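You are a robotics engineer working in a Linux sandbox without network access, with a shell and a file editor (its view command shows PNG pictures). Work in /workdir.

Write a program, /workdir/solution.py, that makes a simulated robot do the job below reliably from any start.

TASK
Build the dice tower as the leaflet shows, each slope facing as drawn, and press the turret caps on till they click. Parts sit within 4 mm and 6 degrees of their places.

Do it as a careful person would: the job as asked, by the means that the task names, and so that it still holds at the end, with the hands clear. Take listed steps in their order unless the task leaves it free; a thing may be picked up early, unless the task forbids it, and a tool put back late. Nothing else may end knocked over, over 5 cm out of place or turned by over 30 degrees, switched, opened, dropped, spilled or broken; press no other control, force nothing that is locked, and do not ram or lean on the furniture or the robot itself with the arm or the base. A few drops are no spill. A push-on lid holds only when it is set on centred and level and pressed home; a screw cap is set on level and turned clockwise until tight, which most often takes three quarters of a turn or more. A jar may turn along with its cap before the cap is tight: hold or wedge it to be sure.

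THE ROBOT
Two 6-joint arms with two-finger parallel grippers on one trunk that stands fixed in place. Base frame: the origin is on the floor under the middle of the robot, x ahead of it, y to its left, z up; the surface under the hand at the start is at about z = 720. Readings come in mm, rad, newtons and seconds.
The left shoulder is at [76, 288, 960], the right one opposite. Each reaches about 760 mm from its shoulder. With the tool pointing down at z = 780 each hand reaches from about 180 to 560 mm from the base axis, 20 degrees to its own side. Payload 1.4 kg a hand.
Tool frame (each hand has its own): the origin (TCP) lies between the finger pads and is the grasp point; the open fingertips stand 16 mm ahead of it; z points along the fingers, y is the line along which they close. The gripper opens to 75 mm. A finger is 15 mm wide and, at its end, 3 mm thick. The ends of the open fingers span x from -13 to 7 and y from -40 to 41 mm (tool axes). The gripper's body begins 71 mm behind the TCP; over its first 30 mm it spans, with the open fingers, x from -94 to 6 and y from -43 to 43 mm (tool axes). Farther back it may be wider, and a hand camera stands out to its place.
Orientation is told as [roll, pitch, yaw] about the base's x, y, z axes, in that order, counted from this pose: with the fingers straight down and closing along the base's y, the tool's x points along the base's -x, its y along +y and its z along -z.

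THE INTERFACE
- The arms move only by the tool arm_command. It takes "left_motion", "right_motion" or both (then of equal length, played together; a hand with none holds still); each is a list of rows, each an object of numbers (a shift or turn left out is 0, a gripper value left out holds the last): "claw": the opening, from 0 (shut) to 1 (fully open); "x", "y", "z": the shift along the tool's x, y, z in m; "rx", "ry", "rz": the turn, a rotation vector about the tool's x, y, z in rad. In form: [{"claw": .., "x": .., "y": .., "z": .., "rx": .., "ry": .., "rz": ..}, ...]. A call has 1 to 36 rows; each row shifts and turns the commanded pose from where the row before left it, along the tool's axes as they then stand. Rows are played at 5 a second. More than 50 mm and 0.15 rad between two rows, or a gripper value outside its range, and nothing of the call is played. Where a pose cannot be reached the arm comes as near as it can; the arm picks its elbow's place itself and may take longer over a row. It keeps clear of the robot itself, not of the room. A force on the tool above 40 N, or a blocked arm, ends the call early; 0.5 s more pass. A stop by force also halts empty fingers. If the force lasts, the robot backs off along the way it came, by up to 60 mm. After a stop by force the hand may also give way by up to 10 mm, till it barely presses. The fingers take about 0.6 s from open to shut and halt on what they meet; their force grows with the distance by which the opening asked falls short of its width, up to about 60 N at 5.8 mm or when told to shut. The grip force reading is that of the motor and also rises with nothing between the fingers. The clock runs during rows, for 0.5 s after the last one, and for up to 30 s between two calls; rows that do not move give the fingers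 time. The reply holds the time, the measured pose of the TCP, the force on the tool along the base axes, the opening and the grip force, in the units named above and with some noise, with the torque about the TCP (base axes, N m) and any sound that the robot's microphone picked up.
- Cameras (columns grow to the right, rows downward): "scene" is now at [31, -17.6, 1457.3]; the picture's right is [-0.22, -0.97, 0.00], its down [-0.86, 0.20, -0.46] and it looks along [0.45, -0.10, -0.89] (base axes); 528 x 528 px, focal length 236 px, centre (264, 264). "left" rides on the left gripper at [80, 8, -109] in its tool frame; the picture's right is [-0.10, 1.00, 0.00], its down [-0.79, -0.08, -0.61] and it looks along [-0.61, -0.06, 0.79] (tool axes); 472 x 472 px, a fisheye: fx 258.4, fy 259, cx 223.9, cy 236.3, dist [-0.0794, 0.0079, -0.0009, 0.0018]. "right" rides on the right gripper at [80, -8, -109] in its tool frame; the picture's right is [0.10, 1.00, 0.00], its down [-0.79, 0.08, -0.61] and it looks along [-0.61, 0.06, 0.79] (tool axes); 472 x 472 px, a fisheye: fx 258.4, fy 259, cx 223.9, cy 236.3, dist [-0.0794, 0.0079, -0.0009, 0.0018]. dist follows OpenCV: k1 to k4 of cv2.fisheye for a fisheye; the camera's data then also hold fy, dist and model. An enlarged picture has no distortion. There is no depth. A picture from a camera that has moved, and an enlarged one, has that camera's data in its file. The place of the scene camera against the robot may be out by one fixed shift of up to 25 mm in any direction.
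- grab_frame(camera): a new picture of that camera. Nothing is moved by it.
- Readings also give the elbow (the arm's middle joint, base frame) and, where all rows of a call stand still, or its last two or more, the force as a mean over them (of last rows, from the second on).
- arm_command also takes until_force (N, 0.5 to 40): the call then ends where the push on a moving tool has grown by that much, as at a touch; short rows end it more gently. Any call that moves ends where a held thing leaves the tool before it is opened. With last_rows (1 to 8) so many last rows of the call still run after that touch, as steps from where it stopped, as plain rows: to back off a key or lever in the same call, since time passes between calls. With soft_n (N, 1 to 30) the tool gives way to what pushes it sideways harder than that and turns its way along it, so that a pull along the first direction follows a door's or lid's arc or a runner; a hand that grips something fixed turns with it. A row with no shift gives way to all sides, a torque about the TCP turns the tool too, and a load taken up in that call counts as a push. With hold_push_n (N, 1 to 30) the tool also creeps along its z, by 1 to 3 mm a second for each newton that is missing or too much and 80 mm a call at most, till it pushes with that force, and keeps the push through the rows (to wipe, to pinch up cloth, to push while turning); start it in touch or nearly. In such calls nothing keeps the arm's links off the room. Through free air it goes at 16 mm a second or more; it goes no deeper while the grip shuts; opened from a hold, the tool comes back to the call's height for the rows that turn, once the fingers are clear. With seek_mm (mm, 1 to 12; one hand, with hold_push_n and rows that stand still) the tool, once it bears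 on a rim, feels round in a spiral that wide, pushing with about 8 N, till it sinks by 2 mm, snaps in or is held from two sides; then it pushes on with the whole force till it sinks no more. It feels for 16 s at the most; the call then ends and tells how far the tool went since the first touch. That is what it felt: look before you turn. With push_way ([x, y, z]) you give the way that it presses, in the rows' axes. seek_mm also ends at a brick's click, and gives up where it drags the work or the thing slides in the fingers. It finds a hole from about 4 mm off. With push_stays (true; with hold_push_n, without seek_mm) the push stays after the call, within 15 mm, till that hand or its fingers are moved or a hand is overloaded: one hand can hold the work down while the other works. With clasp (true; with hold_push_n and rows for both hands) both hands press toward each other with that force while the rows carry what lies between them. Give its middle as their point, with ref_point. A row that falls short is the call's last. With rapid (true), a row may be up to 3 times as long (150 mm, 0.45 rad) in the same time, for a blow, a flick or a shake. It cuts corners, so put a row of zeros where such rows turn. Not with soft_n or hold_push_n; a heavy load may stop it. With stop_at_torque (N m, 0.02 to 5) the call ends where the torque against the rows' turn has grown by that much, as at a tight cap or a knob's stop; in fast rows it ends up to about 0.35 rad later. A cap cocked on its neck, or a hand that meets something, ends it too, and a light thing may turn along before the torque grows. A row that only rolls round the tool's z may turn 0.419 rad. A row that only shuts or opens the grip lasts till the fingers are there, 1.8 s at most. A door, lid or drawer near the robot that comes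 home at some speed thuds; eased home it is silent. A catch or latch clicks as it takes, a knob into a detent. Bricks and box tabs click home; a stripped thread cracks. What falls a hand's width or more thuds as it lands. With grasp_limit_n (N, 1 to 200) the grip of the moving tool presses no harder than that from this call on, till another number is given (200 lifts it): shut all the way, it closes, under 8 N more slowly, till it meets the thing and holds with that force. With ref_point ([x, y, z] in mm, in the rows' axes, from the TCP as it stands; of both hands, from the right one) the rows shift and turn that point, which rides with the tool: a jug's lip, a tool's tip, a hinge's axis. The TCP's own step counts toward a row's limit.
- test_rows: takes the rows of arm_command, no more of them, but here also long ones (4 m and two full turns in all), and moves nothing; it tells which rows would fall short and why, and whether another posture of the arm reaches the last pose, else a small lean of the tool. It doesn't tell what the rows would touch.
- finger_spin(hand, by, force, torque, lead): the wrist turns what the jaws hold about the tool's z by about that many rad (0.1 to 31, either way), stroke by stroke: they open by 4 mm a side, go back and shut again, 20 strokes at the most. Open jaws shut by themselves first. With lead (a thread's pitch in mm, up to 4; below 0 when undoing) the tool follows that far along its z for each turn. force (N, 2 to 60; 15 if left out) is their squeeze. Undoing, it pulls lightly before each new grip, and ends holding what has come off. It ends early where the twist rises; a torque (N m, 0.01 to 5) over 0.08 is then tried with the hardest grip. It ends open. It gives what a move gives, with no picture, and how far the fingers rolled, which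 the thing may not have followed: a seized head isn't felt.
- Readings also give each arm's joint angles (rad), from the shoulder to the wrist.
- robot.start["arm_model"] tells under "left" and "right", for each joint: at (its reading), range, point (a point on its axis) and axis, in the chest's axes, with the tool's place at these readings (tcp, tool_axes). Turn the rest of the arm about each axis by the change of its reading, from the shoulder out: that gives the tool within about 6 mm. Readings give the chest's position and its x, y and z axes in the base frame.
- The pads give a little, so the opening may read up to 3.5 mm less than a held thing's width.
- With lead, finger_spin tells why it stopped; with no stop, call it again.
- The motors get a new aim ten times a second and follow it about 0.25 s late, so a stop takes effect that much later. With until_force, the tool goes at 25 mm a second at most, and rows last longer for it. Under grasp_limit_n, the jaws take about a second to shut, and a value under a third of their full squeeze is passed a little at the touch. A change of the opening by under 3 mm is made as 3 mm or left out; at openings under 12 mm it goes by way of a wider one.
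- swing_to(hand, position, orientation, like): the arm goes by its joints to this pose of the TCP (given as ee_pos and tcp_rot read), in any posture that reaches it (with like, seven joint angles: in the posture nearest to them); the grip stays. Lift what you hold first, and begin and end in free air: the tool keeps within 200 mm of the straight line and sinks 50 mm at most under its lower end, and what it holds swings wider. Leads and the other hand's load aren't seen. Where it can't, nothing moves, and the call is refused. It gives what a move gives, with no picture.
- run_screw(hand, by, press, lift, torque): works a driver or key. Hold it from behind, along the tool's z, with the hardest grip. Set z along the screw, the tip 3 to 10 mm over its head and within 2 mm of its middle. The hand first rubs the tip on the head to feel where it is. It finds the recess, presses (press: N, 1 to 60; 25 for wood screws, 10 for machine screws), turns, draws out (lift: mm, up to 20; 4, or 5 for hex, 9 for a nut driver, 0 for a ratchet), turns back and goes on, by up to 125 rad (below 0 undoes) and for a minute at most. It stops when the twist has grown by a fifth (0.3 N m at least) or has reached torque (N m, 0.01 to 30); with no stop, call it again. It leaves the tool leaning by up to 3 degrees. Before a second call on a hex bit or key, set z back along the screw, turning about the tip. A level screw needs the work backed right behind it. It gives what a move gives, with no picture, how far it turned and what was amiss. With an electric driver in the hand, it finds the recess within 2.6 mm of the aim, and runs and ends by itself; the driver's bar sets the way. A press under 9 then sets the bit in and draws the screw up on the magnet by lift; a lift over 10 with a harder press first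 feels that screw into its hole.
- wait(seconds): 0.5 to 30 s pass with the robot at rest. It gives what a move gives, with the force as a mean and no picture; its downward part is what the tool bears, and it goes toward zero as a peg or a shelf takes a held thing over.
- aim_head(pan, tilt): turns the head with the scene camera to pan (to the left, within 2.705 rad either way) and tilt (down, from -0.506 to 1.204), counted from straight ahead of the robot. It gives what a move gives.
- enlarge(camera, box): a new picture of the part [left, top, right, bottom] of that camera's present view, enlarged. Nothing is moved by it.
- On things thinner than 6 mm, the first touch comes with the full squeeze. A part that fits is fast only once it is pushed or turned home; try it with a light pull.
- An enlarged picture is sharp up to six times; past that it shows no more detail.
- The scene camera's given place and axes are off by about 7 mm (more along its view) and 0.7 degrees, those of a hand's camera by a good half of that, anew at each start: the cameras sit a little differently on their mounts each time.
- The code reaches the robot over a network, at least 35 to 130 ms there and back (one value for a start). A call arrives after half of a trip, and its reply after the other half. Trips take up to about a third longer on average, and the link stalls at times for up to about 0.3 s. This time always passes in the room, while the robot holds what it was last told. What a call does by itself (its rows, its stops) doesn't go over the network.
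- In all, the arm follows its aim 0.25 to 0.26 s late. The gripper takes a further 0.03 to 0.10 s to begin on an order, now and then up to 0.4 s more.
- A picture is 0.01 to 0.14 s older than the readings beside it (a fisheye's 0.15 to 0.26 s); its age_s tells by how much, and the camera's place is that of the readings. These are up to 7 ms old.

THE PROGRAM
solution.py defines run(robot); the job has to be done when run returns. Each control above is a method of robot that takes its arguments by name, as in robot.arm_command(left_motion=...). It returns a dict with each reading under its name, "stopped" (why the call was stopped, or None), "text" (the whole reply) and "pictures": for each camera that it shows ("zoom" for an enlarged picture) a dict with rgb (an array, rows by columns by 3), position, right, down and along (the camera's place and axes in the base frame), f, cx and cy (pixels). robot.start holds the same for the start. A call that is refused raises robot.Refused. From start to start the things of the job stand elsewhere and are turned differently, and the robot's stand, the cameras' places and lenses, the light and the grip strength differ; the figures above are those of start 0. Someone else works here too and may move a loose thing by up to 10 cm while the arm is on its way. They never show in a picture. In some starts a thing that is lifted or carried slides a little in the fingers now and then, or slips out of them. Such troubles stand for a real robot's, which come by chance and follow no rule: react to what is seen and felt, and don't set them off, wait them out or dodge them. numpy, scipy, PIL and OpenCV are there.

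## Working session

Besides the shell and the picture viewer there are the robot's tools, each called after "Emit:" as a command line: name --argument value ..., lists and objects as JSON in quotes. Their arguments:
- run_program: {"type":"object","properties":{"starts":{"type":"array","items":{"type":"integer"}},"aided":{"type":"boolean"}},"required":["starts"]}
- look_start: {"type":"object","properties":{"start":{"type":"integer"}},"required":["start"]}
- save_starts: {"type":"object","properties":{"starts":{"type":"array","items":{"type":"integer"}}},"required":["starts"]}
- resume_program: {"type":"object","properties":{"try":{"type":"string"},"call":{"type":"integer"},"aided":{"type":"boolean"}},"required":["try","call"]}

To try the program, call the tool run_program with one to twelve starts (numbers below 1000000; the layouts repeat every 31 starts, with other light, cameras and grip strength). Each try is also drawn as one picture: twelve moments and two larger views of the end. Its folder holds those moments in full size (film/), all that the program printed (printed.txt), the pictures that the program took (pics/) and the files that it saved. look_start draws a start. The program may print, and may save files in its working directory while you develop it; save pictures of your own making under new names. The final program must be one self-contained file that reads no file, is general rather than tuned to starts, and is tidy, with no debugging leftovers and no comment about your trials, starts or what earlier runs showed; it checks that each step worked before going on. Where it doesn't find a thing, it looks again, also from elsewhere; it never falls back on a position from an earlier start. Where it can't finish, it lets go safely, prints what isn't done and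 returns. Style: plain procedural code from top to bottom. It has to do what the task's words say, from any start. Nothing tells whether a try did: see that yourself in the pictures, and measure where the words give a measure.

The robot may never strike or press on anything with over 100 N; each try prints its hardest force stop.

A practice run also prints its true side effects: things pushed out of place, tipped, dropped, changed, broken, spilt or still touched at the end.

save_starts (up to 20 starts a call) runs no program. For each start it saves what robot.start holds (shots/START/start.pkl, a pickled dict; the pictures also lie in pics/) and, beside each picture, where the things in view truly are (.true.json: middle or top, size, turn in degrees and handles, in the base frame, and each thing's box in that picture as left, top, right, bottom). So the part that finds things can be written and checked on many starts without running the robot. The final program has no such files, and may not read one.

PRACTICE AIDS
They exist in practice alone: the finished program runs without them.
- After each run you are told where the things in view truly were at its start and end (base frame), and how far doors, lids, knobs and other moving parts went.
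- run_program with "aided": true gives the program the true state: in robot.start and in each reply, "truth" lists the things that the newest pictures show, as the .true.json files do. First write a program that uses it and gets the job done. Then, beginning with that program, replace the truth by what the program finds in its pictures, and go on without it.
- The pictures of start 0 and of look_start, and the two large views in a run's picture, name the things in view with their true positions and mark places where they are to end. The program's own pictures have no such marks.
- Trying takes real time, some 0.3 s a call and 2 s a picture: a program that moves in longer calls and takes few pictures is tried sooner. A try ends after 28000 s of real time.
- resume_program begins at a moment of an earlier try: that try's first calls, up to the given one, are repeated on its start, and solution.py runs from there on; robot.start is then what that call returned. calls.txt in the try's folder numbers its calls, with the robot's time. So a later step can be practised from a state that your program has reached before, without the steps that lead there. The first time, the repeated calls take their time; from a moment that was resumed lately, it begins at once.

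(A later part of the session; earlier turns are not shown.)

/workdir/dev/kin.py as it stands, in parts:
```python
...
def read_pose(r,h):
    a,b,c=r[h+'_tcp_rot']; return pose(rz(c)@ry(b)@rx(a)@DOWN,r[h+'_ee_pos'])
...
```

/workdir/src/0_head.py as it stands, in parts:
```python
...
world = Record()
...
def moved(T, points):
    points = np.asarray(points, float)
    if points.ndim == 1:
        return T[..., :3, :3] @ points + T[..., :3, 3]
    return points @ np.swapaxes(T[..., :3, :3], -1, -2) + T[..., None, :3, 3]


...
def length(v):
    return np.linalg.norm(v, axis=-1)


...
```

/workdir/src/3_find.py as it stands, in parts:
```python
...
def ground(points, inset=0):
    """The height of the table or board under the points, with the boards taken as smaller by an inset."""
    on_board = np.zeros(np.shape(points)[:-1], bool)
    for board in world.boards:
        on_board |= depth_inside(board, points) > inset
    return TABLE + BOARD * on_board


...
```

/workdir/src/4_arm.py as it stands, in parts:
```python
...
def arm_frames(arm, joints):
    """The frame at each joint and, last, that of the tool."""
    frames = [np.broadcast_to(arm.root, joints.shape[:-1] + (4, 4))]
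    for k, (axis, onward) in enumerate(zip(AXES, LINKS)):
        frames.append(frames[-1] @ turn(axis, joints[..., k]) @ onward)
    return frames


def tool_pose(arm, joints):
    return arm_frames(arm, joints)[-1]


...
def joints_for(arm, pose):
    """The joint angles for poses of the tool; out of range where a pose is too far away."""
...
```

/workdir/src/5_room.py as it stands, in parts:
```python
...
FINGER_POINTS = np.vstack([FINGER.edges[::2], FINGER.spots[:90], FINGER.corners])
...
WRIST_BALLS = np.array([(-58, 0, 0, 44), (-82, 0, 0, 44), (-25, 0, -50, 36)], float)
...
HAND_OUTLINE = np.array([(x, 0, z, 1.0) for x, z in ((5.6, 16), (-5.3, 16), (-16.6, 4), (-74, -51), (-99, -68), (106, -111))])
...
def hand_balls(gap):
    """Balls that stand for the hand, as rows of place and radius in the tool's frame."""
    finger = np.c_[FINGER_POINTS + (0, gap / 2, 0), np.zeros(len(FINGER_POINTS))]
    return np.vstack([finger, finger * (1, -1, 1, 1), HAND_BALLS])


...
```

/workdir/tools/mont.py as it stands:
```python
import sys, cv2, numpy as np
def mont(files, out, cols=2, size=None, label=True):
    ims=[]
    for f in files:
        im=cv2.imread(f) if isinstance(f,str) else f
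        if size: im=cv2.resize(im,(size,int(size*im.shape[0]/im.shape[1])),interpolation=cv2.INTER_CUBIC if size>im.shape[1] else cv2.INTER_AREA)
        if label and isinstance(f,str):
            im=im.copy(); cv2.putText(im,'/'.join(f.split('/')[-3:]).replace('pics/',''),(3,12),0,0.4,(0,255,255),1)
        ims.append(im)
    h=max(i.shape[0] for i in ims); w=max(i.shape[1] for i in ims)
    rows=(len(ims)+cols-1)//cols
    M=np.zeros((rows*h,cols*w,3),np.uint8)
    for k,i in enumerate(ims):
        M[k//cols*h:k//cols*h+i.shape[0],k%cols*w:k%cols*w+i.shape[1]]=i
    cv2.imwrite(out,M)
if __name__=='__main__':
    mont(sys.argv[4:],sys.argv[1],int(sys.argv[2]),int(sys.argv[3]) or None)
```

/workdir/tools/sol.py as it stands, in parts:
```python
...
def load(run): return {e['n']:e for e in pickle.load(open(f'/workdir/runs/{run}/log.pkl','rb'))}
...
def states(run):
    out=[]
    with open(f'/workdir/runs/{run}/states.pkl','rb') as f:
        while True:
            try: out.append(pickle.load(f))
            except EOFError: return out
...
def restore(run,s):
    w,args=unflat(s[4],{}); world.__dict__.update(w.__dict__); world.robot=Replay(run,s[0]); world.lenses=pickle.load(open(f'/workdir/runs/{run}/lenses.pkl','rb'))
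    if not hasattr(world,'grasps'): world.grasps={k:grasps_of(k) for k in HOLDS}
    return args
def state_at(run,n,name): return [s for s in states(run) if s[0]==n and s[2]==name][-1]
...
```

View /workdir/runs/022_start50/film.png

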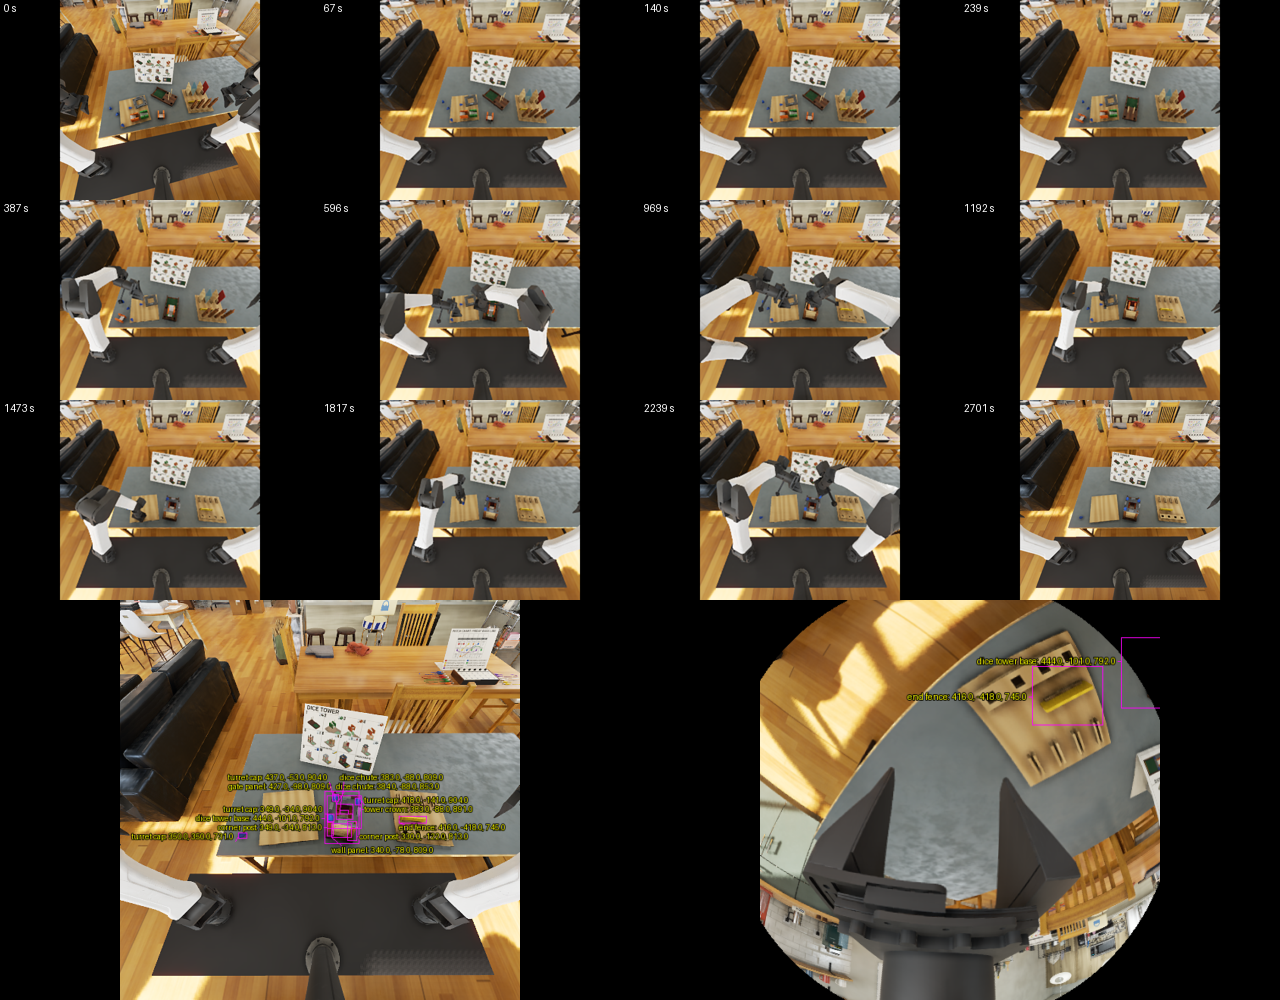

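```bash
cd /workdir && cat > /tmp/a.py <<'E'
import sys; sys.path.insert(0,'/workdir/tools')
exec(open('/workdir/tools/sol.py').read())
run='022_start50'
restore(run,state_at(run,1139,'look_at_part')); arm=world.arms[0]
R=pickle.load(open(f'runs/{run}/readings.pkl','rb'))
print(arm.offsets)
for n,name,r,aims in R:
    if (1136<=n<=1154 or 1226<=n<=1231) and name!='truth' and name!='enlarge':
        q=joints_for(arm,read_pose(r,arm)); T=tool_pose(arm,q+arm.offsets)
        f=moved(T,hand_balls(r['left_finger_gap'])[:2*len(FINGER_POINTS),:3])
        print(n,name,T[:3,3].round(1),'low %.1f'%f[:,2].min(),'F',r['left_contact_force'],'M',r['left_wrist_torque'],'aim-q',((aims[0]-q)*1e3).round(),r['left_finger_gap'])
E
python3 /tmp/a.py
```

```text
[-0.    0.01  0.    0.01  0.01  0.06]
1136 arm_command [344.3 354.2 793.1] low 777.4 F [-0.5, 1.7, 0.4] M [-0.01, -0.01, 0.03] aim-q [-0. -3. -2. -1. -0. -0.] 42.1
1138 arm_command [344.4 351.9 793. ] low 777.4 F [-0.4, 0.6, -0.3] M [0.0, 0.02, 0.02] aim-q [-2. -2. -1. -4. -1. -4.] 42.1
1139 arm_command [346.1 350.4 745.1] low 729.2 F [-0.7, 0.3, 1.0] M [-0.19, 0.02, -0.04] aim-q [  2.   7.   1. -15.  -1. -13.] 42.1
1141 arm_command [346.  350.4 744.9] low 729.0 F [0.9, -1.0, 6.1] M [-0.64, 0.03, 0.09] aim-q [  1.  18.  -3. -20.  -5. -12.] 42.1
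1142 arm_command [346.  350.3 744.9] low 729.0 F [0.0, -1.9, 5.2] M [-0.61, 0.07, 0.07] aim-q [  1.  20.  -2. -24.  -6. -14.] 42.1
1143 arm_command [346.1 350.6 744.9] low 728.9 F [-0.4, -1.4, 6.0] M [-0.72, 0.03, 0.05] aim-q [ -0.  18.   4. -33.  -8. -16.] 42.1
1144 arm_command [346.  350.8 744.9] low 728.9 F [-1.8, -2.0, 4.9] M [-0.43, 0.04, -0.04] aim-q [ -0.  23.  -1. -29.  -7. -19.] 42.1
1145 arm_command [346.1 350.7 745. ] low 728.9 F [-1.0, -0.6, 4.4] M [-0.49, -0.01, -0.04] aim-q [  1.  20.   2. -33.  -4. -15.] 42.1
1146 arm_command [346.1 350.5 745. ] low 729.0 F [-1.0, -1.8, 8.2] M [-0.9, 0.07, 0.01] aim-q [  2.  23.  -2. -30.  -7. -22.] 42.1
1147 arm_command [346.1 350.5 745.2] low 729.1 F [-1.3, -2.0, 6.5] M [-0.83, 0.07, -0.05] aim-q [  1.  20.   3. -37.  -8. -21.] 42.1
1148 arm_command [345.8 350.5 745.4] low 729.3 F [-0.6, -1.5, 7.4] M [-0.81, 0.07, 0.0] aim-q [  1.  24.  -1. -33. -10. -21.] 42.1
1149 arm_command [345.6 350.6 745.5] low 729.5 F [0.6, -1.5, 7.6] M [-0.89, 0.04, 0.03] aim-q [  0.  25.  -2. -33. -11. -18.] 42.1
1150 arm_command [345.3 350.9 745.5] low 729.5 F [-1.2, -2.2, 7.2] M [-0.88, 0.02, 0.03] aim-q [  1.  24.  -3. -32.  -9. -16.] 42.1
1151 arm_command [345.2 351.1 745.5] low 729.5 F [-0.4, -1.4, 7.2] M [-0.87, 0.02, 0.05] aim-q [ -0.  22.  -1. -34.  -8. -11.] 42.1
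1152 arm_command [345.2 351.1 745.5] low 729.5 F [-0.6, -1.1, 7.0] M [-0.81, 0.0, 0.04] aim-q [  1.  22.  -2. -33.  -7. -13.] 42.1
1153 arm_command [347.1 350.8 746.3] low 730.5 F [-1.1, 0.1, 3.6] M [-0.39, 0.05, -0.09] aim-q [  3.  24.  -1. -30.  -2. -12.] 50.3
1154 arm_command [347.3 350.8 772.7] low 757.0 F [0.1, 1.0, 1.1] M [0.01, 0.01, -0.05] aim-q [  0.  12.  -4. -10.  -8.  -6.] 50.3
1226 arm_command [339.7 353.1 789.1] low 773.3 F [0.8, 0.0, -0.6] M [0.01, -0.02, 0.01] aim-q [  2. -11.  -7.  14.  10.   2.] 41.7
1228 arm_command [343.5 349.8 793.3] low 777.1 F [0.2, 0.3, 0.1] M [0.02, 0.0, 0.0] aim-q [ 0. -1. -0. -6. -8. -1.] 41.7
1229 arm_command [344.3 351.3 747. ] low 731.2 F [0.4, 0.9, 0.4] M [-0.08, 0.01, 0.05] aim-q [ -1.  16.  -4. -18.   2.   1.] 41.7
1230 swing_to [344.2 351.4 747. ] low 731.2 F [-0.6, 0.1, 0.5] M [-0.11, 0.0, 0.08] aim-q [ -1.  16.  -5. -17.   2.   1.] 41.7
1231 arm_command [344.7 351.4 747.2] low 731.3 F [1.3, 0.6, 1.5] M [-0.33, 0.04, 0.18] aim-q [ 0.  3. -2. -3.  0. -4.] 49.9
```

```bash
cd /workdir && cat >> /tmp/a.py <<'E'
print('-----')
for n,name,r,aims in R:
    if n in(1139,1146,1152,1153,1229,1176,1206):
        q=joints_for(arm,read_pose(r,arm))+arm.offsets; F=arm_frames(arm,q); T=F[6]
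        print(n,T[:3,:3].T.round(2).tolist(), 'outline',(HAND_OUTLINE@T[2]).round(1))
        print('   corners',moved(T,[(-94,-43,-71),(-94,43,-71),(-94,0,-71)]).round(1).tolist(),'wrist',moved(F[4],WRIST_BALLS[:,:3]).round().tolist())
E
python3 /tmp/a.py | sed -n '/-----/,$p'; grep -n "Tried\|force" runs/022_start50/printed.txt | tail -3 | cut -c1-300
```

```text
-----
1139 [[-0.21, 0.74, 0.64], [0.96, 0.28, -0.01], [-0.18, 0.61, -0.77]] outline [736.3 729.4 731.5 737.5 734.7 898.2]
   corners [[337.1, 225.4, 740.5], [419.8, 249.1, 739.8], [378.5, 237.3, 740.2]] wrist [[437.0, 203.0, 823.0], [458.0, 198.0, 814.0], [427.0, 206.0, 882.0]]
1146 [[-0.2, 0.74, 0.64], [0.96, 0.28, -0.02], [-0.19, 0.61, -0.77]] outline [736.3 729.3 731.3 736.9 734.  898.1]
   corners [[337.3, 225.5, 740.2], [420.0, 249.4, 738.9], [378.7, 237.4, 739.5]] wrist [[438.0, 203.0, 822.0], [459.0, 198.0, 812.0], [428.0, 206.0, 881.0]]
1152 [[-0.21, 0.74, 0.64], [0.96, 0.28, -0.02], [-0.2, 0.61, -0.76]] outline [736.9 729.9 731.8 736.8 733.7 898.7]
   corners [[337.4, 226.1, 739.9], [419.8, 250.6, 738.5], [378.6, 238.3, 739.2]] wrist [[438.0, 204.0, 821.0], [459.0, 198.0, 811.0], [429.0, 206.0, 880.0]]
1153 [[-0.21, 0.73, 0.65], [0.96, 0.28, -0.01], [-0.19, 0.62, -0.76]] outline [737.7 730.7 732.6 737.6 734.4 899.5]
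   corners [[339.0, 225.9, 740.3], [421.5, 250.1, 739.6], [380.2, 238.0, 739.9]] wrist [[439.0, 203.0, 822.0], [460.0, 197.0, 812.0], [429.0, 205.0, 881.0]]
1176 [[-0.21, 0.73, 0.65], [0.96, 0.28, -0.02], [-0.2, 0.62, -0.76]] outline [738.  730.9 732.7 737.2 733.9 899.8]
   corners [[337.8, 225.2, 740.1], [420.3, 249.6, 738.7], [379.1, 237.4, 739.4]] wrist [[439.0, 202.0, 820.0], [460.0, 196.0, 810.0], [430.0, 204.0, 879.0]]
1206 [[-0.21, 0.72, 0.66], [0.95, 0.3, -0.02], [-0.21, 0.63, -0.75]] outline [739.5 732.3 733.8 737.  733.2 901.1]
   corners [[339.9, 224.7, 739.7], [422.0, 250.2, 737.9], [380.9, 237.5, 738.8]] wrist [[441.0, 200.0, 818.0], [462.0, 195.0, 807.0], [434.0, 202.0, 877.0]]
1229 [[-0.22, 0.73, 0.64], [0.96, 0.29, 0.0], [-0.18, 0.62, -0.77]] outline [738.3 731.3 733.2 738.4 735.3 900.1]
   corners [[336.8, 226.2, 740.7], [419.2, 250.8, 741.0], [378.0, 238.5, 740.8]] wrist [[436.0, 203.0, 823.0], [457.0, 197.0, 813.0], [426.0, 206.0, 882.0]]
9:Trying again: the left arm did not get there (stopped in row 7 (left hand): the force on the tool passed its limit at 40 N (the readings are from after the stop); the commanded pose is now the measured one).
14:Stopped: the left arm did not get there (stopped in row 7 (left hand): the force on the tool passed its limit at 40 N (the readings are from after the stop); the commanded pose is now the measured one).
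```

```bash
cd /workdir && cat > /tmp/a.py <<'E'
import sys; sys.path.insert(0,'/workdir/tools')
exec(open('/workdir/tools/sol.py').read())
for d in sorted(glob.glob('runs/02[012]_*')):
    run=d[5:]
    try: S=states(run); R=pickle.load(open(f'runs/{run}/readings.pkl','rb'))
    except Exception: continue
    restore(run,S[1]); out=[]
    for arm in world.arms:
        last=-99
        for n,name,r,aims in R:
            if name!='arm_command': continue
            q=joints_for(arm,read_pose(r,arm))+arm.offsets; T=tool_pose(arm,q)
            if T[2,3]>800: continue
            c=moved(T,[(-94,-43,-71),(-94,43,-71)]); h=(c[:,2]-ground(c)).min()
            if h<15:
                item=(n,arm.name[0],round(h,1),round(r[arm.name+'_contact_force'][2]),round(length(np.array(r[arm.name+'_wrist_torque'])),1),round(np.degrees(np.arccos(-T[2,2]))))
                if n-last<12 and out:
                    if h<out[-1][2]: out[-1]=item
                else: out.append(item)
                last=n
    print(run,[' '.join(map(str,o)) for o in out])
E
python3 /tmp/a.py
```

```text
020_start10 []
020_start13 []
020_start14 []
020_start15 []
020_start17 []
020_start18 []
021_start0 ['746 l 10.4 0 0.0 40', '944 l 10.7 11 1.2 42', '963 l 9.9 2 0.3 40', '89 r 14.4 6 0.6 39']
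021_start10 []
021_start11 ['785 l 13.2 6 0.7 41', '874 l 12.6 8 1.1 38', '964 l 10.7 11 1.3 46', '996 l 9.1 10 0.6 49', '1179 l 9.3 13 1.2 48', '1205 l 9.2 14 1.7 47', '1339 l 14.6 2 0.3 39', '810 r 8.0 2 0.3 38']
021_start12 ['890 l 13.6 4 0.4 41', '1317 l 14.0 9 1.1 39', '1545 r 9.6 8 0.1 45']
021_start15 ['998 l 10.1 12 1.5 47', '1029 l 8.9 8 0.0 49', '1124 l -1.4 1 0.0 46', '1200 l 9.5 12 1.5 47', '807 r 11.6 6 0.8 44', '1234 r 13.3 4 0.1 39']
021_start17 ['873 l 6.2 4 0.0 45', '979 l 13.1 11 1.4 40']
021_start18 ['872 l 11.5 3 0.4 39', '1070 l 12.0 3 0.3 39', '1188 l 8.5 12 1.5 46']
021_start2 []
021_start3 ['874 l 11.5 1 0.0 39', '972 l 11.7 6 0.7 39', '1065 l 11.0 3 0.3 39']
021_start4 ['805 l 13.1 0 0.1 44', '874 l 12.9 2 0.1 39', '1025 l 13.8 8 1.0 39']
021_start5 ['943 l 8.7 12 1.5 41', '1005 l 13.3 3 0.5 39']
021_start8 []
022_start10 ['901 l 12.3 0 0.0 39', '992 l 11.3 0 0.0 40', '1048 l 12.8 -1 0.0 39', '1116 l 9.0 4 0.4 40']
022_start12 ['919 l 13.5 3 0.3 39', '970 l 13.1 4 0.5 40']
022_start17 ['1169 l 12.3 3 0.2 40']
022_start2 []
022_start32 ['759 l 14.9 1 0.0 38', '797 l 13.4 4 0.4 39']
022_start37 ['679 l 9.7 3 0.4 40', '878 l 12.2 3 0.4 39']
022_start38 ['790 l 14.8 0 0.1 40', '947 l 14.9 -1 0.0 39']
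022_start40 ['674 l 14.6 0 0.0 39', '882 l 10.6 7 0.9 40', '942 l 11.9 3 0.4 39']
022_start44 ['816 l 10.9 4 0.6 39', '873 l 10.3 4 0.4 40', '981 l 9.9 12 1.5 40']
022_start45 []
022_start47 ['785 l 10.5 -1 0.1 40', '999 l 10.6 0 0.0 40']
022_start50 ['846 l 14.6 1 0.0 40', '965 l 9.4 11 1.3 43', '992 l 9.1 11 1.4 43', '1068 l 10.9 2 0.1 39', '1147 l 10.5 6 0.8 40', '1182 l 9.7 8 1.1 42', '1210 l 9.7 11 1.3 42', '1229 l 12.7 0 0.1 40', '1261 l 10.2 6 0.8 40', '1287 l 10.2 8 1.0 41', '1317 l 11.0 6 0.7 41', '1347 l 9.9 10 1.1 41', '1365 l 12.4 1 0.0 39', '673 r 11.7 4 0.3 40']
```

```bash
cd /workdir && sed -i 's/(-94,-43,-71),(-94,43,-71)/(106,-20,-111),(106,20,-111)/; s/if h<15/if h<9/' /tmp/a.py && python3 /tmp/a.py
```

```text
020_start10 []
020_start13 []
020_start14 []
020_start15 []
020_start17 ['771 r 1.9 0 0.1 59', '789 r -0.1 0 0.0 59', '816 r 0.5 0 0.1 60', '842 r -4.6 2 0.0 66']
020_start18 []
021_start0 ['756 l 3.3 2 0.0 52', '853 l 2.9 2 0.1 52', '972 l 1.4 2 0.1 53', '79 r 3.5 1 0.0 52']
021_start10 []
021_start11 ['1017 l -3.0 -1 0.1 65', '1095 r 4.1 0 0.0 51']
021_start12 ['907 l -3.3 0 0.1 54', '1022 l 0.8 2 0.0 52', '1327 l 5.1 2 0.0 51']
021_start15 ['908 l -8.3 3 0.1 52', '1227 r 6.5 0 0.0 52']
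021_start17 ['990 l -5.9 0 0.1 55', '1045 l 1.0 2 0.1 54', '1073 l 7.3 3 0.2 52']
021_start18 ['1004 l 2.0 1 0.1 51', '1129 l -3.4 0 0.0 51', '1154 l 5.5 1 0.0 51', '1197 l 2.6 5 0.1 47']
021_start2 []
021_start3 ['866 l 4.5 0 0.0 51', '960 l 2.6 1 0.0 52', '1054 l -4.6 -1 0.1 51']
021_start4 ['811 l 8.8 1 0.1 46', '865 l -4.8 0 0.0 51', '1015 l 3.8 0 0.1 51']
021_start5 ['697 l 0.3 1 0.1 52', '819 l 2.9 1 0.0 50', '864 l -0.9 -1 0.1 50', '1017 l -0.5 -1 0.0 49']
021_start8 []
022_start10 ['909 l 2.3 1 0.1 50', '1000 l 7.2 1 0.0 48', '1056 l -1.2 0 0.0 52', '1127 l 1.8 0 0.0 51']
022_start12 ['931 l -0.3 3 0.1 50', '963 l 0.2 0 0.0 50', '1080 l -1.6 2 0.1 53', '1206 l 4.0 1 0.1 51']
022_start17 ['975 l 1.3 1 0.0 51', '1012 l -0.7 2 0.1 52', '1154 l -1.1 1 0.0 53', '1185 l 1.0 0 0.0 53']
022_start2 ['2249 l -3.6 1 0.0 50', '2441 l -2.7 1 0.0 53']
022_start32 ['740 l 4.0 1 0.0 51', '860 l 0.0 0 0.1 52']
022_start37 ['734 l -3.5 0 0.1 52', '817 l 1.6 0 0.0 50', '871 l 7.9 0 0.0 49']
022_start38 ['797 l 1.2 1 0.0 51', '956 l 5.4 0 0.0 51']
022_start40 ['689 l -4.0 1 0.0 50', '710 l -4.3 1 0.0 51', '738 l -1.7 0 0.0 53', '845 l 2.9 0 0.0 50', '871 l 3.7 0 0.0 50', '935 l -3.7 0 0.1 51']
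022_start44 ['807 l 2.9 0 0.0 51', '866 l -6.5 0 0.0 51', '933 l -0.7 1 0.0 49', '970 l 2.6 0 0.0 51', '1053 l -1.2 -1 0.0 51']
022_start45 []
022_start47 ['791 l 1.6 1 0.0 50', '923 l 0.8 0 0.0 51', '1010 l 1.7 0 0.0 51']
022_start50 ['854 l 0.6 0 0.0 51', '1060 l -3.7 0 0.1 50', '665 r 3.5 0 0.1 52']
```

```bash
cd /workdir && for s in 10 17 12 37 40; do echo == $s; grep "RAISE" runs/022_start$s/trace.txt | grep -v Replan | sed 's/  */ /g' | cut -c1-130; done
```

```text
== 10
 700 1372.6 RAISE take Trouble('something keeps the hand from the gate') 
== 17
 547 1033.7 RAISE check_seat Trouble('the wall does not sit right') 
 580 1105.0 RAISE take Trouble('something keeps the hand from the wall') 
 596 1158.1 RAISE take Trouble('the wall is not where it was') 
== 12
 228 531.2 RAISE line_up Trouble('something holds the left arm back') 
 352 762.8 RAISE build_in Trouble('the right arm did not get there (stopped in row 31 (right hand): the held thing left the tool; 
1138 2307.2 RAISE take Trouble('the cap is not where it was') 
1152 2335.2 RAISE take Trouble('the cap is not where it was') 
1166 2361.8 RAISE take Trouble('the cap is not where it was') 
1180 2390.0 RAISE take Trouble('the cap is not where it was') 
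== 37
 686 1307.8 RAISE take Trouble('the cap is not where it was') 
== 40
 690 1337.9 RAISE take Trouble('the cap is not where it was') 
 709 1378.7 RAISE take Trouble('the cap is not where it was') 
```

```bash
cd /workdir && tools/show 022_start10 672 702 170; echo; tools/show 022_start17 518 612 190 | sed 's/look_at_work .* \([0-9]*\/[0-9]*\) d /work \1 d /'
```

```text
 673 1320.6 = lower_to True h 1.7
 674 1322.3 = push_on [0.0 0.0 -6.0] z 864.3 F[0.8 0.1 0.9] h 0.3
 674 1322.3 let_go right 80 
 676 1325.6 = set_fingers 13.0 -> 13.0
 677 1328.2 check_seat right window@[353 -113 743 -12 0] step9 
 680 1328.2 = look_at_work 88/773 84/985 88/1367 78/760 81/819 99/305 84/374 96/957 91/105 69/32 80/224 d [0.7 -0.2 0.5][-0.0 0.0 -0.1] in base [-1.3 -45.5 23.7 -0.2 0.3 
 680 1328.2 = note_if_seated True 81/226
 680 1328.2 do_step 10
 680 1328.2 = plan_hop right grasp[0 0 118 4] T[501 -538 853 30] place[409 -79 743 78] T[408 -83 868 30] q[-0.53 0.67 1.47 0.50 -0.17 -0.29][0.47 0.40 1.82 0.57 -0.40 -0.
 682 1340.7 take right gate@[504 -539 728 -11 0] grasp[0 0 118 4] T[501 -538 853 30] 
 683 1342.3 = set_fingers 24.0 -> 24.0
 685 1347.4 = look_at_part True q 0.77 [-1.1 -5.0 0.8][-0.8 0.2 0.0] tilt 0.8
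 686 1349.5 = line_up 1.98 in 1
 688 1352.1 = look_at_part True q 0.77 [1.0 1.4 0.3][0.0 -0.3 0.2] tilt 0.7
 700 1372.6 = line_up 5.34 in 12
 700 1372.6 RAISE take Trouble('something keeps the hand from the gate') 
 700 1372.6 back_off left 
 700 1372.6 back_off right 
 701 1374.2 = set_fingers 32.0 -> 32.0

 520 983.1 = line_up 0.49 in 4
 523 983.1 = work 87/283 d [0.0 0.6 -0.2][0.1 0.2 0.8] in base [0.1 45.6 160.3 0.8 0.1 0.8]
 524 986.8 = enter True h 131.3
 524 986.8 lower_to right step7 0 
 530 1002.4 = jiggle 3 1.9 h 9.5 -> 9.1 top 9.2 off [-2.2 0.5]
 532 1008.2 = jiggle 5 2.4 h 9.0 -> 7.6 top 7.9 off [-1.1 0.7]
 534 1014.0 = jiggle 7 2.9 h 8.4 -> 6.2 top 6.5 off [-1.8 0.6]
 536 1020.0 = jiggle 9 3.4 h 7.6 -> 4.3 top 4.7 off [-1.5 0.2]
 536 1020.0 = lower_to True h 4.3
 537 1021.6 = push_on [0.0 0.0 -6.0] z 881.9 F[1.5 1.5 4.2] h 5.6
 537 1021.6 let_go right 80 
 539 1024.8 = set_fingers 13.0 -> 12.9
 540 1027.4 check_seat right wall@[439 -8 750 -21 1] step7 
 543 1027.4 = work 68/99 d [4.9 4.5 -2.0][1.5 -2.8 -0.6] in base [3.8 50.4 26.7 2.6 -2.9 -0.6]
 543 1027.4 = note_if_seated False 53/97
 547 1033.7 = work 87/113 d [3.6 2.7 0.4][3.7 -0.0 -7.0] in base [7.2 54.2 27.6 5.8 -1.8 -7.9]
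 547 1033.7 = note_if_seated False 28/131
 547 1033.7 RAISE check_seat Trouble('the wall does not sit right') 
 547 1033.7 back_off left 
 547 1033.7 back_off right 
 548 1037.1 = set_fingers 20.9 -> 21.1
 548 1037.1 survey 
 555 1043.8 = search_table wall@[438 -11 748 -28 1] window@[573 -396 728 2 0] wall@[575 -451 728 2 0] gate@[576 -506 728 2 0] fence@[458 -384 728 92 0] crown@[615 115 728 -8 0] cap@[351 387 
 555 1043.8 do_step 7
 555 1043.8 look_closely wall@[438 -11 748 -28 1] 
 557 1054.9 RAISE do_step Replan() 
 557 1054.9 do_step 7
 557 1054.9 = plan_hop left grasp[0 0 127 4] T[426 -7 885 39] place[438 -8 744 -20] T[433 -7 878 40] q[-0.70 0.43 1.79 0.24 -0.01 -0.02][-0.75 0.47 1.76 0.25 -0.25 -0.30]
 558 1064.9 take left wall@[428 -9 752 -39 1] grasp[0 0 127 4] T[426 -7 885 39] 
 559 1066.7 = set_fingers 13.0 -> 12.9
 561 1073.4 = look_at_part True q 0.84 [10.8 -3.9 -5.0][0.1 -1.6 11.3] tilt 0.7
 562 1075.9 = line_up 1.37 in 1
 564 1079.8 = look_at_part True q 0.79 [-0.4 0.6 -2.5][-0.3 0.6 -1.6] tilt 0.2
 566 1083.3 = line_up 1.14 in 2
 568 1085.5 = look_at_part True q 0.64 [-0.2 -1.3 4.6][-0.0 1.3 1.1] tilt 1.4
 580 1105.0 = line_up 10.28 in 12
 580 1105.0 RAISE take Trouble('something keeps the hand from the wall') 
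 580 1105.0 back_off left 
 581 1106.8 = set_fingers 20.9 -> 21.1
 582 1108.6 back_off right 
 583 1110.2 = set_fingers 29.1 -> 28.9
 583 1110.2 survey 
 590 1118.3 = search_table wall@[438 -14 749 -28 1] window@[573 -396 728 2 0] wall@[575 -451 728 2 0] gate@[576 -506 728 2 0] fence@[458 -384 728 92 0] crown@[615 115 728 -8 0] cap@[351 387 
 590 1118.3 do_step 7
 590 1118.3 look_closely wall@[438 -14 749 -28 1] 
 592 1128.2 RAISE do_step Replan() 
 592 1128.2 do_step 7
 592 1128.2 = plan_hop None wall@[428 -8 744 -30 5]
 592 1128.2 = plan_hop left grasp[0 0 130 4] T[433 -11 879 45] place[438 -8 744 -21] T[433 -6 880 50] q[-0.74 0.42 1.90 0.05 -0.16 -0.15][-0.77 0.39 1.98 -0.06 -0.32 -0.27]
 593 1149.7 take left wall@[428 -8 744 -30 5] grasp[0 0 130 4] T[433 -11 879 45] 
 594 1151.3 = set_fingers 13.0 -> 12.9
 596 1158.1 = look_at_part False q 0.50 [0.0 0.0 0.0][0.0 0.0 0.0] tilt 4.9
 596 1158.1 RAISE take Trouble('the wall is not where it was') 
 596 1158.1 back_off left 
 597 1164.3 = set_fingers 20.9 -> 21.1
 597 1164.3 back_off right 
 598 1165.9 = set_fingers 36.9 -> 37.1
 598 1165.9 survey 
 605 1172.6 = search_table wall@[428 -8 744 -30 5] window@[573 -396 728 2 0] wall@[575 -451 728 2 0] gate@[576 -506 728 2 0] fence@[458 -384 728 92 0] crown@[615 115 728 -8 0] cap@[351 387 7
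 605 1172.6 do_step 7
 605 1172.6 look_closely wall@[428 -8 744 -30 5] 
 608 1184.9 RAISE do_step Replan() 
 608 1184.9 do_step 7
 608 1184.9 = plan_hop None wall@[434 -12 744 -30 0]
 608 1184.9 = plan_hop left grasp[1 -0 131 4] T[429 -10 880 44] place[438 -8 745 -20] T[432 -6 882 45] q[-0.74 0.41 1.89 0.08 -0.15 -0.15][-0.76 0.42 1.86 0.12 -0.28 -0.29]
 610 1214.0 take left wall@[434 -12 744 -30 0] grasp[1 -0 131 4] T[429 -10 880 44] 
 611 1215.5 = set_fingers 13.0 -> 12.9
```

```bash
cd /workdir && tools/show 022_start12 205 232 170| sed 's/look_at_work .* \([0-9]*\/[0-9]*\) d /work \1 d /'; echo; tools/show 022_start12 1128 1200 150 | grep -v "set_fingers\|back_off"; echo; tools/show 022_start37 674 688 150;echo;  tools/show 022_start40 680 712 150 | grep -v "set_fingers\|back_off"
```

```text
 207 467.2 = work 87/580 d [0.0 0.1 0.1][0.1 -0.1 0.0] in base [1.1 -0.3 147.6 0.0 -2.5 -179.7]
 209 474.4 = jiggle 2.0 1.2 h 76.2 -> 72.3 top 73.3 off [1.0 -0.1]
 209 474.4 = enter True h 72.3
 209 474.4 lower_to left step1 0 
 212 481.2 = lower_to True h 0.4
 213 482.8 = push_on [0.0 0.0 -6.0] z 820.2 F[1.3 -1.8 4.7] h -0.2
 213 482.8 let_go left 96.00 
 215 486.0 = set_fingers 66.9 -> 67.3
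 216 488.9 check_seat left chute@[360 -72 787 167 1] step1 
 219 488.9 = work 89/523 d [1.8 -0.5 0.7][0.3 0.4 -0.1] in base [-0.4 0.4 66.6 1.0 0.0 179.8]
 219 488.9 = note_if_seated True 88/511
 219 488.9 do_step 2
 219 488.9 = plan_hop left grasp[0 0 26 58] T[520 459 754 20] place[362 -73 832 -13] T[360 -72 866 20] q[0.30 1.09 1.05 1.05 -0.34 -1.74][-0.91 0.73 1.27 0.86 -0.21 -0.66
 219 488.9 take left chute@[519 461 720 116 0] grasp[0 0 26 58] T[520 459 754 20] 
 220 492.5 = set_fingers 75.0 -> 74.9
 223 502.0 = look_at_part True q 0.43 [14.1 55.3 -0.0][1.4 0.7 -0.4] tilt 1.6
 223 502.0 RAISE take Replan() 
 223 502.0 do_step 2
 223 502.0 = plan_hop left grasp[10 0 26 58] T[530 523 754 20] place[362 -73 832 -13] T[369 -75 866 20] q[0.41 1.27 0.70 1.19 -0.35 -1.61][-0.90 0.77 1.21 0.88 -0.21 -0.6
 223 502.0 take left chute@[533 516 720 116 0] grasp[10 0 26 58] T[530 523 754 20] 
 224 524.8 = set_fingers 75.0 -> 74.9
 226 527.1 = look_at_part True q 0.89 [10.9 -2.5 1.3][1.3 0.1 -0.6] tilt 1.3
 228 531.2 RAISE line_up Trouble('something holds the left arm back') 
 228 531.2 back_off left 
 228 531.2 back_off right 
 228 531.2 survey 

1133 2262.6 do_step 15
1133 2262.6 look_closely cap@[370 288 738 124 52] 
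1135 2297.8 RAISE do_step Replan() 
1135 2297.8 do_step 15
1135 2297.8 = plan_hop left grasp[-1 0 13 22] T[356 302 752 30] place[310 -99 887 -14] T[306 -100 907 20] q[0.12 0.36 2.50 -0.05 0.41 0.97][-1.23 0.75
1135 2297.8 take left cap@[365 292 736 124 50] grasp[-1 0 13 22] T[356 302 752 30] 
1138 2307.2 = look_at_part False q 0.36 [0.0 0.0 0.0][0.0 0.0 0.0] tilt 49.9
1138 2307.2 RAISE take Trouble('the cap is not where it was') 
1140 2311.7 survey 
1147 2317.5 = search_table fence@[315 -296 728 88 0] cap@[369 288 738 124 50]
1147 2317.5 do_step 15
1147 2317.5 look_closely cap@[369 288 738 124 50] 
1149 2325.6 RAISE do_step Replan() 
1149 2325.6 do_step 15
1149 2325.6 = plan_hop left grasp[-1 0 13 22] T[358 301 753 26] place[310 -99 887 -14] T[308 -100 908 15] q[0.10 0.40 2.39 0.12 0.39 1.03][-1.20 0.75 
1149 2325.6 take left cap@[365 291 735 124 41] grasp[-1 0 13 22] T[358 301 753 26] 
1152 2335.2 = look_at_part False q 0.39 [0.0 0.0 0.0][0.0 0.0 0.0] tilt 40.9
1152 2335.2 RAISE take Trouble('the cap is not where it was') 
1154 2339.6 survey 
1161 2345.7 = search_table fence@[315 -296 728 88 0] cap@[370 289 737 124 48]
1161 2345.7 do_step 15
1161 2345.7 look_closely cap@[370 289 737 124 48] 
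1163 2353.0 RAISE do_step Replan() 
1163 2353.0 do_step 15
1163 2353.0 = plan_hop left grasp[1 0 13 22] T[358 301 753 22] place[310 -99 887 -14] T[307 -100 907 20] q[0.05 0.39 2.39 0.11 0.30 0.96][-1.23 0.75 1
1163 2353.0 take left cap@[365 292 736 124 42] grasp[1 0 13 22] T[358 301 753 22] 
1166 2361.8 = look_at_part False q 0.27 [0.0 0.0 0.0][0.0 0.0 0.0] tilt 42.1
1166 2361.8 RAISE take Trouble('the cap is not where it was') 
1168 2365.9 survey 
1175 2371.8 = search_table fence@[315 -296 728 88 0] cap@[370 289 736 124 48]
1175 2371.8 do_step 15
1175 2371.8 look_closely cap@[370 289 736 124 48] 
1177 2380.6 RAISE do_step Replan() 
1177 2380.6 do_step 15
1177 2380.6 = plan_hop left grasp[-1 0 13 22] T[358 301 751 30] place[310 -99 887 -14] T[308 -100 907 15] q[0.14 0.41 2.41 0.09 0.47 1.07][-1.20 0.75 
1177 2380.6 take left cap@[365 291 735 124 45] grasp[-1 0 13 22] T[358 301 751 30] 
1180 2390.0 = look_at_part False q 0.42 [0.0 0.0 0.0][0.0 0.0 0.0] tilt 45.1
1180 2390.0 RAISE take Trouble('the cap is not where it was') 
1182 2394.2 survey 
1189 2400.3 = search_table fence@[315 -296 728 88 0] cap@[370 288 737 124 51]
1189 2400.3 do_step 15
1189 2400.3 look_closely cap@[370 288 737 124 51] 
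1191 2407.9 RAISE do_step Replan() 
1191 2407.9 do_step 15
1191 2407.9 = plan_hop left grasp[2 0 10 22] T[364 302 747 40] place[538 421 720 -165] T[530 423 735 50] q[0.46 0.84 2.02 0.56 0.65 -1.13][0.38 0.82 1
1191 2407.9 take left cap@[366 287 739 96 90] grasp[2 0 10 22] T[364 302 747 40] 
1195 2422.6 = look_at_part True q 0.80 [-2.5 1.6 2.9][0.9 0.1 0.6] tilt 89.1
1196 2424.5 = line_up 2.13 in 1
1198 2427.1 = look_at_part True q 0.74 [-0.4 0.3 -1.2][0.1 0.0 0.3] tilt 89.0
1199 2429.0 = line_up 1.14 in 1

 675 1278.4 = find_in_fingers True q 0.76 grip [-4.7 0.7 17.9 0.0 140.0 -0.1]
 675 1278.4 set_down left place[472 212 728 -79] T[471 219 745 40] 
 677 1285.8 = find_in_fingers True q 0.82 grip [-4.7 0.7 17.9 -0.0 140.1 0.1]
 678 1288.1 = line_up 0.96 in 0
 679 1290.3 let_go left 55 
 681 1293.5 = set_fingers 29.7 -> 30.0
 683 1295.8 = look_at_part True q 0.96 [0.5 0.2 -2.1][0.5 0.3 0.0] tilt 0.5
 683 1295.8 do_step 12
 683 1295.8 = plan_hop left grasp[-1 0 13 22] T[472 213 749 15] place[395 21 887 -13] T[394 23 908 15] q[-0.21 0.77 1.71 0.40 -0.02 -0.08][-0.69 0.57 
 683 1295.8 take left cap@[475 213 728 53 0] grasp[-1 0 13 22] T[472 213 749 15] 
 684 1300.7 = set_fingers 42.0 -> 42.0
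 686 1307.8 = look_at_part False q 0.00 [0.0 0.0 0.0][0.0 0.0 0.0] tilt 0.0
 686 1307.8 RAISE take Trouble('the cap is not where it was') 
 686 1307.8 back_off left 
 687 1310.3 = set_fingers 50.0 -> 50.2
 687 1310.3 back_off right 
 688 1311.9 = set_fingers 21.0 -> 21.1
 688 1311.9 survey 

 680 1316.8 let_go left 55 
 684 1322.1 = look_at_part True q 0.87 [-0.5 0.8 1.0][0.2 2.0 0.0] tilt 1.4
 684 1322.1 do_step 12
 684 1322.1 = plan_hop left grasp[-2 0 10 22] T[622 183 738 50] place[321 465 720 113] T[319 471 737 40] q[-0.24 0.99 1.60 -0.31 -0.17 -0.14][0.98 0.9
 684 1322.1 take left cap@[638 182 731 -1 90] grasp[-2 0 10 22] T[622 183 738 50] 
 687 1333.5 = look_at_part True q 0.99 [-0.5 2.0 -0.8][-0.0 -1.4 -0.4] tilt 91.4
 688 1335.3 = line_up 2.69 in 1
 690 1337.9 = look_at_part False q 0.50 [0.0 0.0 0.0][0.0 0.0 0.0] tilt 91.4
 690 1337.9 RAISE take Trouble('the cap is not where it was') 
 694 1346.7 survey 
 701 1353.0 = search_table fence@[402 -281 728 93 0] cap@[638 184 730 178 91] cap@[707 419 731 141 90] cap@[445 315 739 -83 90] cap@[465 508 720 -154 
 701 1353.0 do_step 12
 701 1353.0 look_closely cap@[638 184 730 178 91] 
 703 1362.6 RAISE do_step Replan() 
 703 1362.6 do_step 12
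 703 1362.6 = plan_hop left grasp[2 0 10 22] T[622 186 738 50] place[393 195 728 9] T[392 202 745 40] q[-0.23 0.99 1.61 -0.32 -0.13 -0.11][0.13 0.79 2
 703 1362.6 take left cap@[638 185 731 -3 90] grasp[2 0 10 22] T[622 186 738 50] 
 706 1374.2 = look_at_part True q 0.99 [0.0 0.2 -0.5][-0.1 -1.4 1.6] tilt 91.4
 707 1376.1 = line_up 1.90 in 1
 709 1378.7 = look_at_part False q 0.50 [0.0 0.0 0.0][0.0 0.0 0.0] tilt 91.4
 709 1378.7 RAISE take Trouble('the cap is not where it was') 
```

```bash
cd /workdir && tools/show 022_start17 505 547 250 | grep "look_at_work\|find_in\|enter"; tools/show 022_start17 612 660 230 ; cat > /tmp/a.py <<'E'
import sys; sys.path.insert(0,'/workdir/tools')
exec(open('/workdir/tools/sol.py').read())
run,side,a,b=sys.argv[1],int(sys.argv[2]),int(sys.argv[3]),int(sys.argv[4])
restore(run,[s for s in states(run) if s[0]<=a][-1]); arm=world.arms[side]
R=pickle.load(open(f'runs/{run}/readings.pkl','rb'))
for n,name,r,aims in R:
    if a<=n<=b and name!='truth' and name!='enlarge':
        q=joints_for(arm,read_pose(r,arm)); T=tool_pose(arm,q+arm.offsets)
        print(n,name[:5],T[:3,3].round(1),'F',r[arm.name+'_contact_force'],'M',r[arm.name+'_wrist_torque'],'aim-q',((aims[side]-q)*1e3).round(),r[arm.name+'_finger_gap'])
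E
cp /tmp/a.py tools/forces.py; python3 tools/forces.py 022_start10 1 685 702
```

```text
 506 964.5 = look_at_work 84/355 80/499 97/837 87/508 89/680 91/438 94/871 86/307 88/314 d [0.4 0.3 -0.1][-0.1 -0.5 0.5] in base [-0.0 46.1 184.6 0.6 -0.9 0.4]
 507 968.2 = enter True h 153.3
 511 970.0 = look_at_work 85/385 76/347 96/870 87/452 89/768 95/495 92/842 88/373 88/298 d [0.2 1.4 -0.4][0.1 0.2 2.0] in base [0.1 45.7 165.8 0.1 0.1 1.9]
 516 975.0 = look_at_work 86/375 61/354 96/875 87/426 89/792 91/497 92/815 85/354 87/289 d [0.2 -0.4 0.1][-0.1 -0.2 -0.3] in base [1.8 44.4 161.0 0.6 -0.5 -0.1]
 523 983.1 = look_at_work 85/391 69/318 95/885 86/427 89/819 92/494 92/815 88/361 87/283 d [0.0 0.6 -0.2][0.1 0.2 0.8] in base [0.1 45.6 160.3 0.8 0.1 0.8]
 524 986.8 = enter True h 131.3
 543 1027.4 = look_at_work 84/345 60/204 54/972 82/165 91/722 84/410 93/604 92/391 68/99 d [4.9 4.5 -2.0][1.5 -2.8 -0.6] in base [3.8 50.4 26.7 2.6 -2.9 -0.6]
 547 1033.7 = look_at_work 84/225 44/161 36/590 82/386 93/704 81/210 96/406 91/276 87/113 d [3.6 2.7 0.4][3.7 -0.0 -7.0] in base [7.2 54.2 27.6 5.8 -1.8 -7.9]
 613 1222.1 = look_at_part True q 0.82 [0.4 1.4 2.7][-0.1 -0.1 -0.2] tilt 0.2
 614 1224.0 = line_up 1.24 in 1
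 616 1227.9 = look_at_part True q 0.76 [1.3 1.2 0.7][-0.3 0.8 -2.7] tilt 0.8
 617 1229.8 = line_up 1.12 in 1
 619 1231.8 = look_at_part True q 0.57 [-1.1 4.2 -0.6][3.8 5.4 -2.4] tilt 7.3
 623 1239.1 = line_up 1.11 in 4
 624 1240.7 = set_fingers 0.0 -> 2.7
 626 1245.9 = find_in_fingers True q 0.75 grip [84.8 0.4 107.7 0.3 -141.1 0.7]
 626 1245.9 build_in left place[438 -8 745 -20] T[432 -6 882 45] 
 628 1250.5 = find_in_fingers True q 0.80 grip [85.5 0.1 114.4 0.2 -143.4 0.4]
 628 1250.5 post_watch left step7 
 629 1257.5 hover_at left step7 156 1.30 
 632 1257.5 = look_at_work 89/672 92/890 94/1031 90/1074 91/1073 92/497 92/1211 84/290 92/677 d [-0.9 0.4 2.4][-0.5 -0.9 -0.0] in base [11.8 44.9 206.8 0.6 -8.8 0.3]
 634 1263.7 = line_up 0.83 in 1
 637 1263.7 = look_at_work 88/731 92/841 94/1259 90/1086 94/1314 91/501 92/1210 84/378 94/731 d [-0.1 0.1 0.1][0.0 0.0 -0.0] in base [1.4 43.6 183.9 -0.3 -0.3 -0.3]
 638 1268.1 = enter True h 152.2
 638 1268.1 lower_to left step7 143 
 639 1269.9 = lower_to True h 141.5
 639 1269.9 hover_at left step7 135 0.60 
 642 1269.9 = look_at_work 89/821 91/764 92/1282 90/1174 93/1397 90/507 90/1209 90/381 95/709 d [-0.0 0.0 0.0][0.0 0.0 0.0] in base [0.8 46.2 163.9 0.2 -0.1 0.1]
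 648 1281.9 = line_up 0.75 in 6
 651 1281.9 = look_at_work 89/821 90/786 91/1295 89/1174 93/1458 88/508 90/1209 90/393 95/718 d [-0.1 0.0 -0.0][-0.0 -0.0 0.0] in base [1.8 44.8 162.1 0.2 0.1 -0.7]
 652 1286.2 = enter True h 129.3
 652 1286.2 lower_to left step7 0 
 657 1297.4 = lower_to True h 0.6
 658 1299.0 = push_on [0.0 0.0 -6.0] z 881.7 F[-0.6 -0.8 3.9] h -0.6
 658 1299.0 let_go left 80 
 660 1302.1 = set_fingers 13.0 -> 12.9
686 arm_c [ 499.8 -542.4  914.8] F [1.2, -0.1, 0.2] M [-0.02, -0.01, -0.02] aim-q [ -5.  10.   5. -12.  -4.  -4.] 24.0
687 arm_c [ 494.6 -540.1  853.1] F [-0.2, 0.3, 0.5] M [0.04, -0.01, 0.01] aim-q [ -4.   9. -17.  -9.  -4.  -0.] 24.0
689 arm_c [ 498.8 -542.   852.5] F [2.4, -1.6, -0.5] M [-0.02, 0.01, -0.01] aim-q [-4. -1. -5.  4. -8. -3.] 24.0
690 arm_c [ 499.9 -541.1  860.9] F [1.0, -1.4, -0.3] M [0.01, -0.02, -0.02] aim-q [ -4.  14.   4. -12.  -3.  -5.] 24.0
691 arm_c [ 500.  -540.1  860.4] F [0.1, -0.2, -0.2] M [-0.04, 0.02, 0.04] aim-q [ -7.  16.   4. -14.  -3.   1.] 24.0
692 arm_c [ 501.  -540.6  857.8] F [1.3, -0.4, 0.7] M [0.0, 0.02, -0.01] aim-q [-6. 13.  1. -3. -4. -9.] 24.0
693 arm_c [ 497.7 -540.   854.4] F [0.6, -0.7, -0.3] M [0.01, 0.06, -0.01] aim-q [ -6.  12.  -3. -10.  -9.  -6.] 24.0
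694 arm_c [ 497.2 -540.3  852. ] F [2.1, -0.7, 0.4] M [-0.01, 0.0, -0.01] aim-q [-5.  4. -1. -7. -8. -5.] 24.0
695 arm_c [ 498.5 -540.8  850.9] F [1.5, 0.0, 0.4] M [0.01, 0.02, 0.04] aim-q [-5.  6. -3. -1. -8. -2.] 24.0
696 arm_c [ 495.7 -538.4  852.4] F [0.2, 0.2, 0.5] M [0.01, 0.04, 0.02] aim-q [ -6.  14. -13.  -3.  -7.  -4.] 24.0
697 arm_c [ 497.1 -538.9  849.7] F [0.7, -0.2, 0.3] M [0.01, 0.01, -0.01] aim-q [ -6.   8. -13.   6.  -6.  -3.] 24.0
698 arm_c [ 497.6 -539.4  854.1] F [1.2, -0.7, 0.5] M [0.03, 0.06, 0.01] aim-q [-5. 13. -0. -8. -5. -3.] 24.0
699 arm_c [ 495.5 -539.7  850.7] F [2.2, -1.0, 0.7] M [0.02, 0.03, 0.03] aim-q [-2.  9. -6. -3. -8. -5.] 24.0
700 arm_c [ 495.6 -538.9  848.7] F [1.4, -0.5, 0.3] M [0.0, 0.0, -0.02] aim-q [ -3.   7.  -2. -12.  -6.  -1.] 24.0
701 arm_c [ 495.2 -538.7  848.2] F [2.0, -0.1, 1.2] M [0.0, -0.01, 0.02] aim-q [-3.  9. -7. -7. -7. -3.] 32.0
702 arm_c [ 494.  -537.8  872.4] F [0.6, -0.3, 0.2] M [-0.01, 0.01, -0.02] aim-q [-6. 14. -6.  2. -7. -3.] 32.0
```

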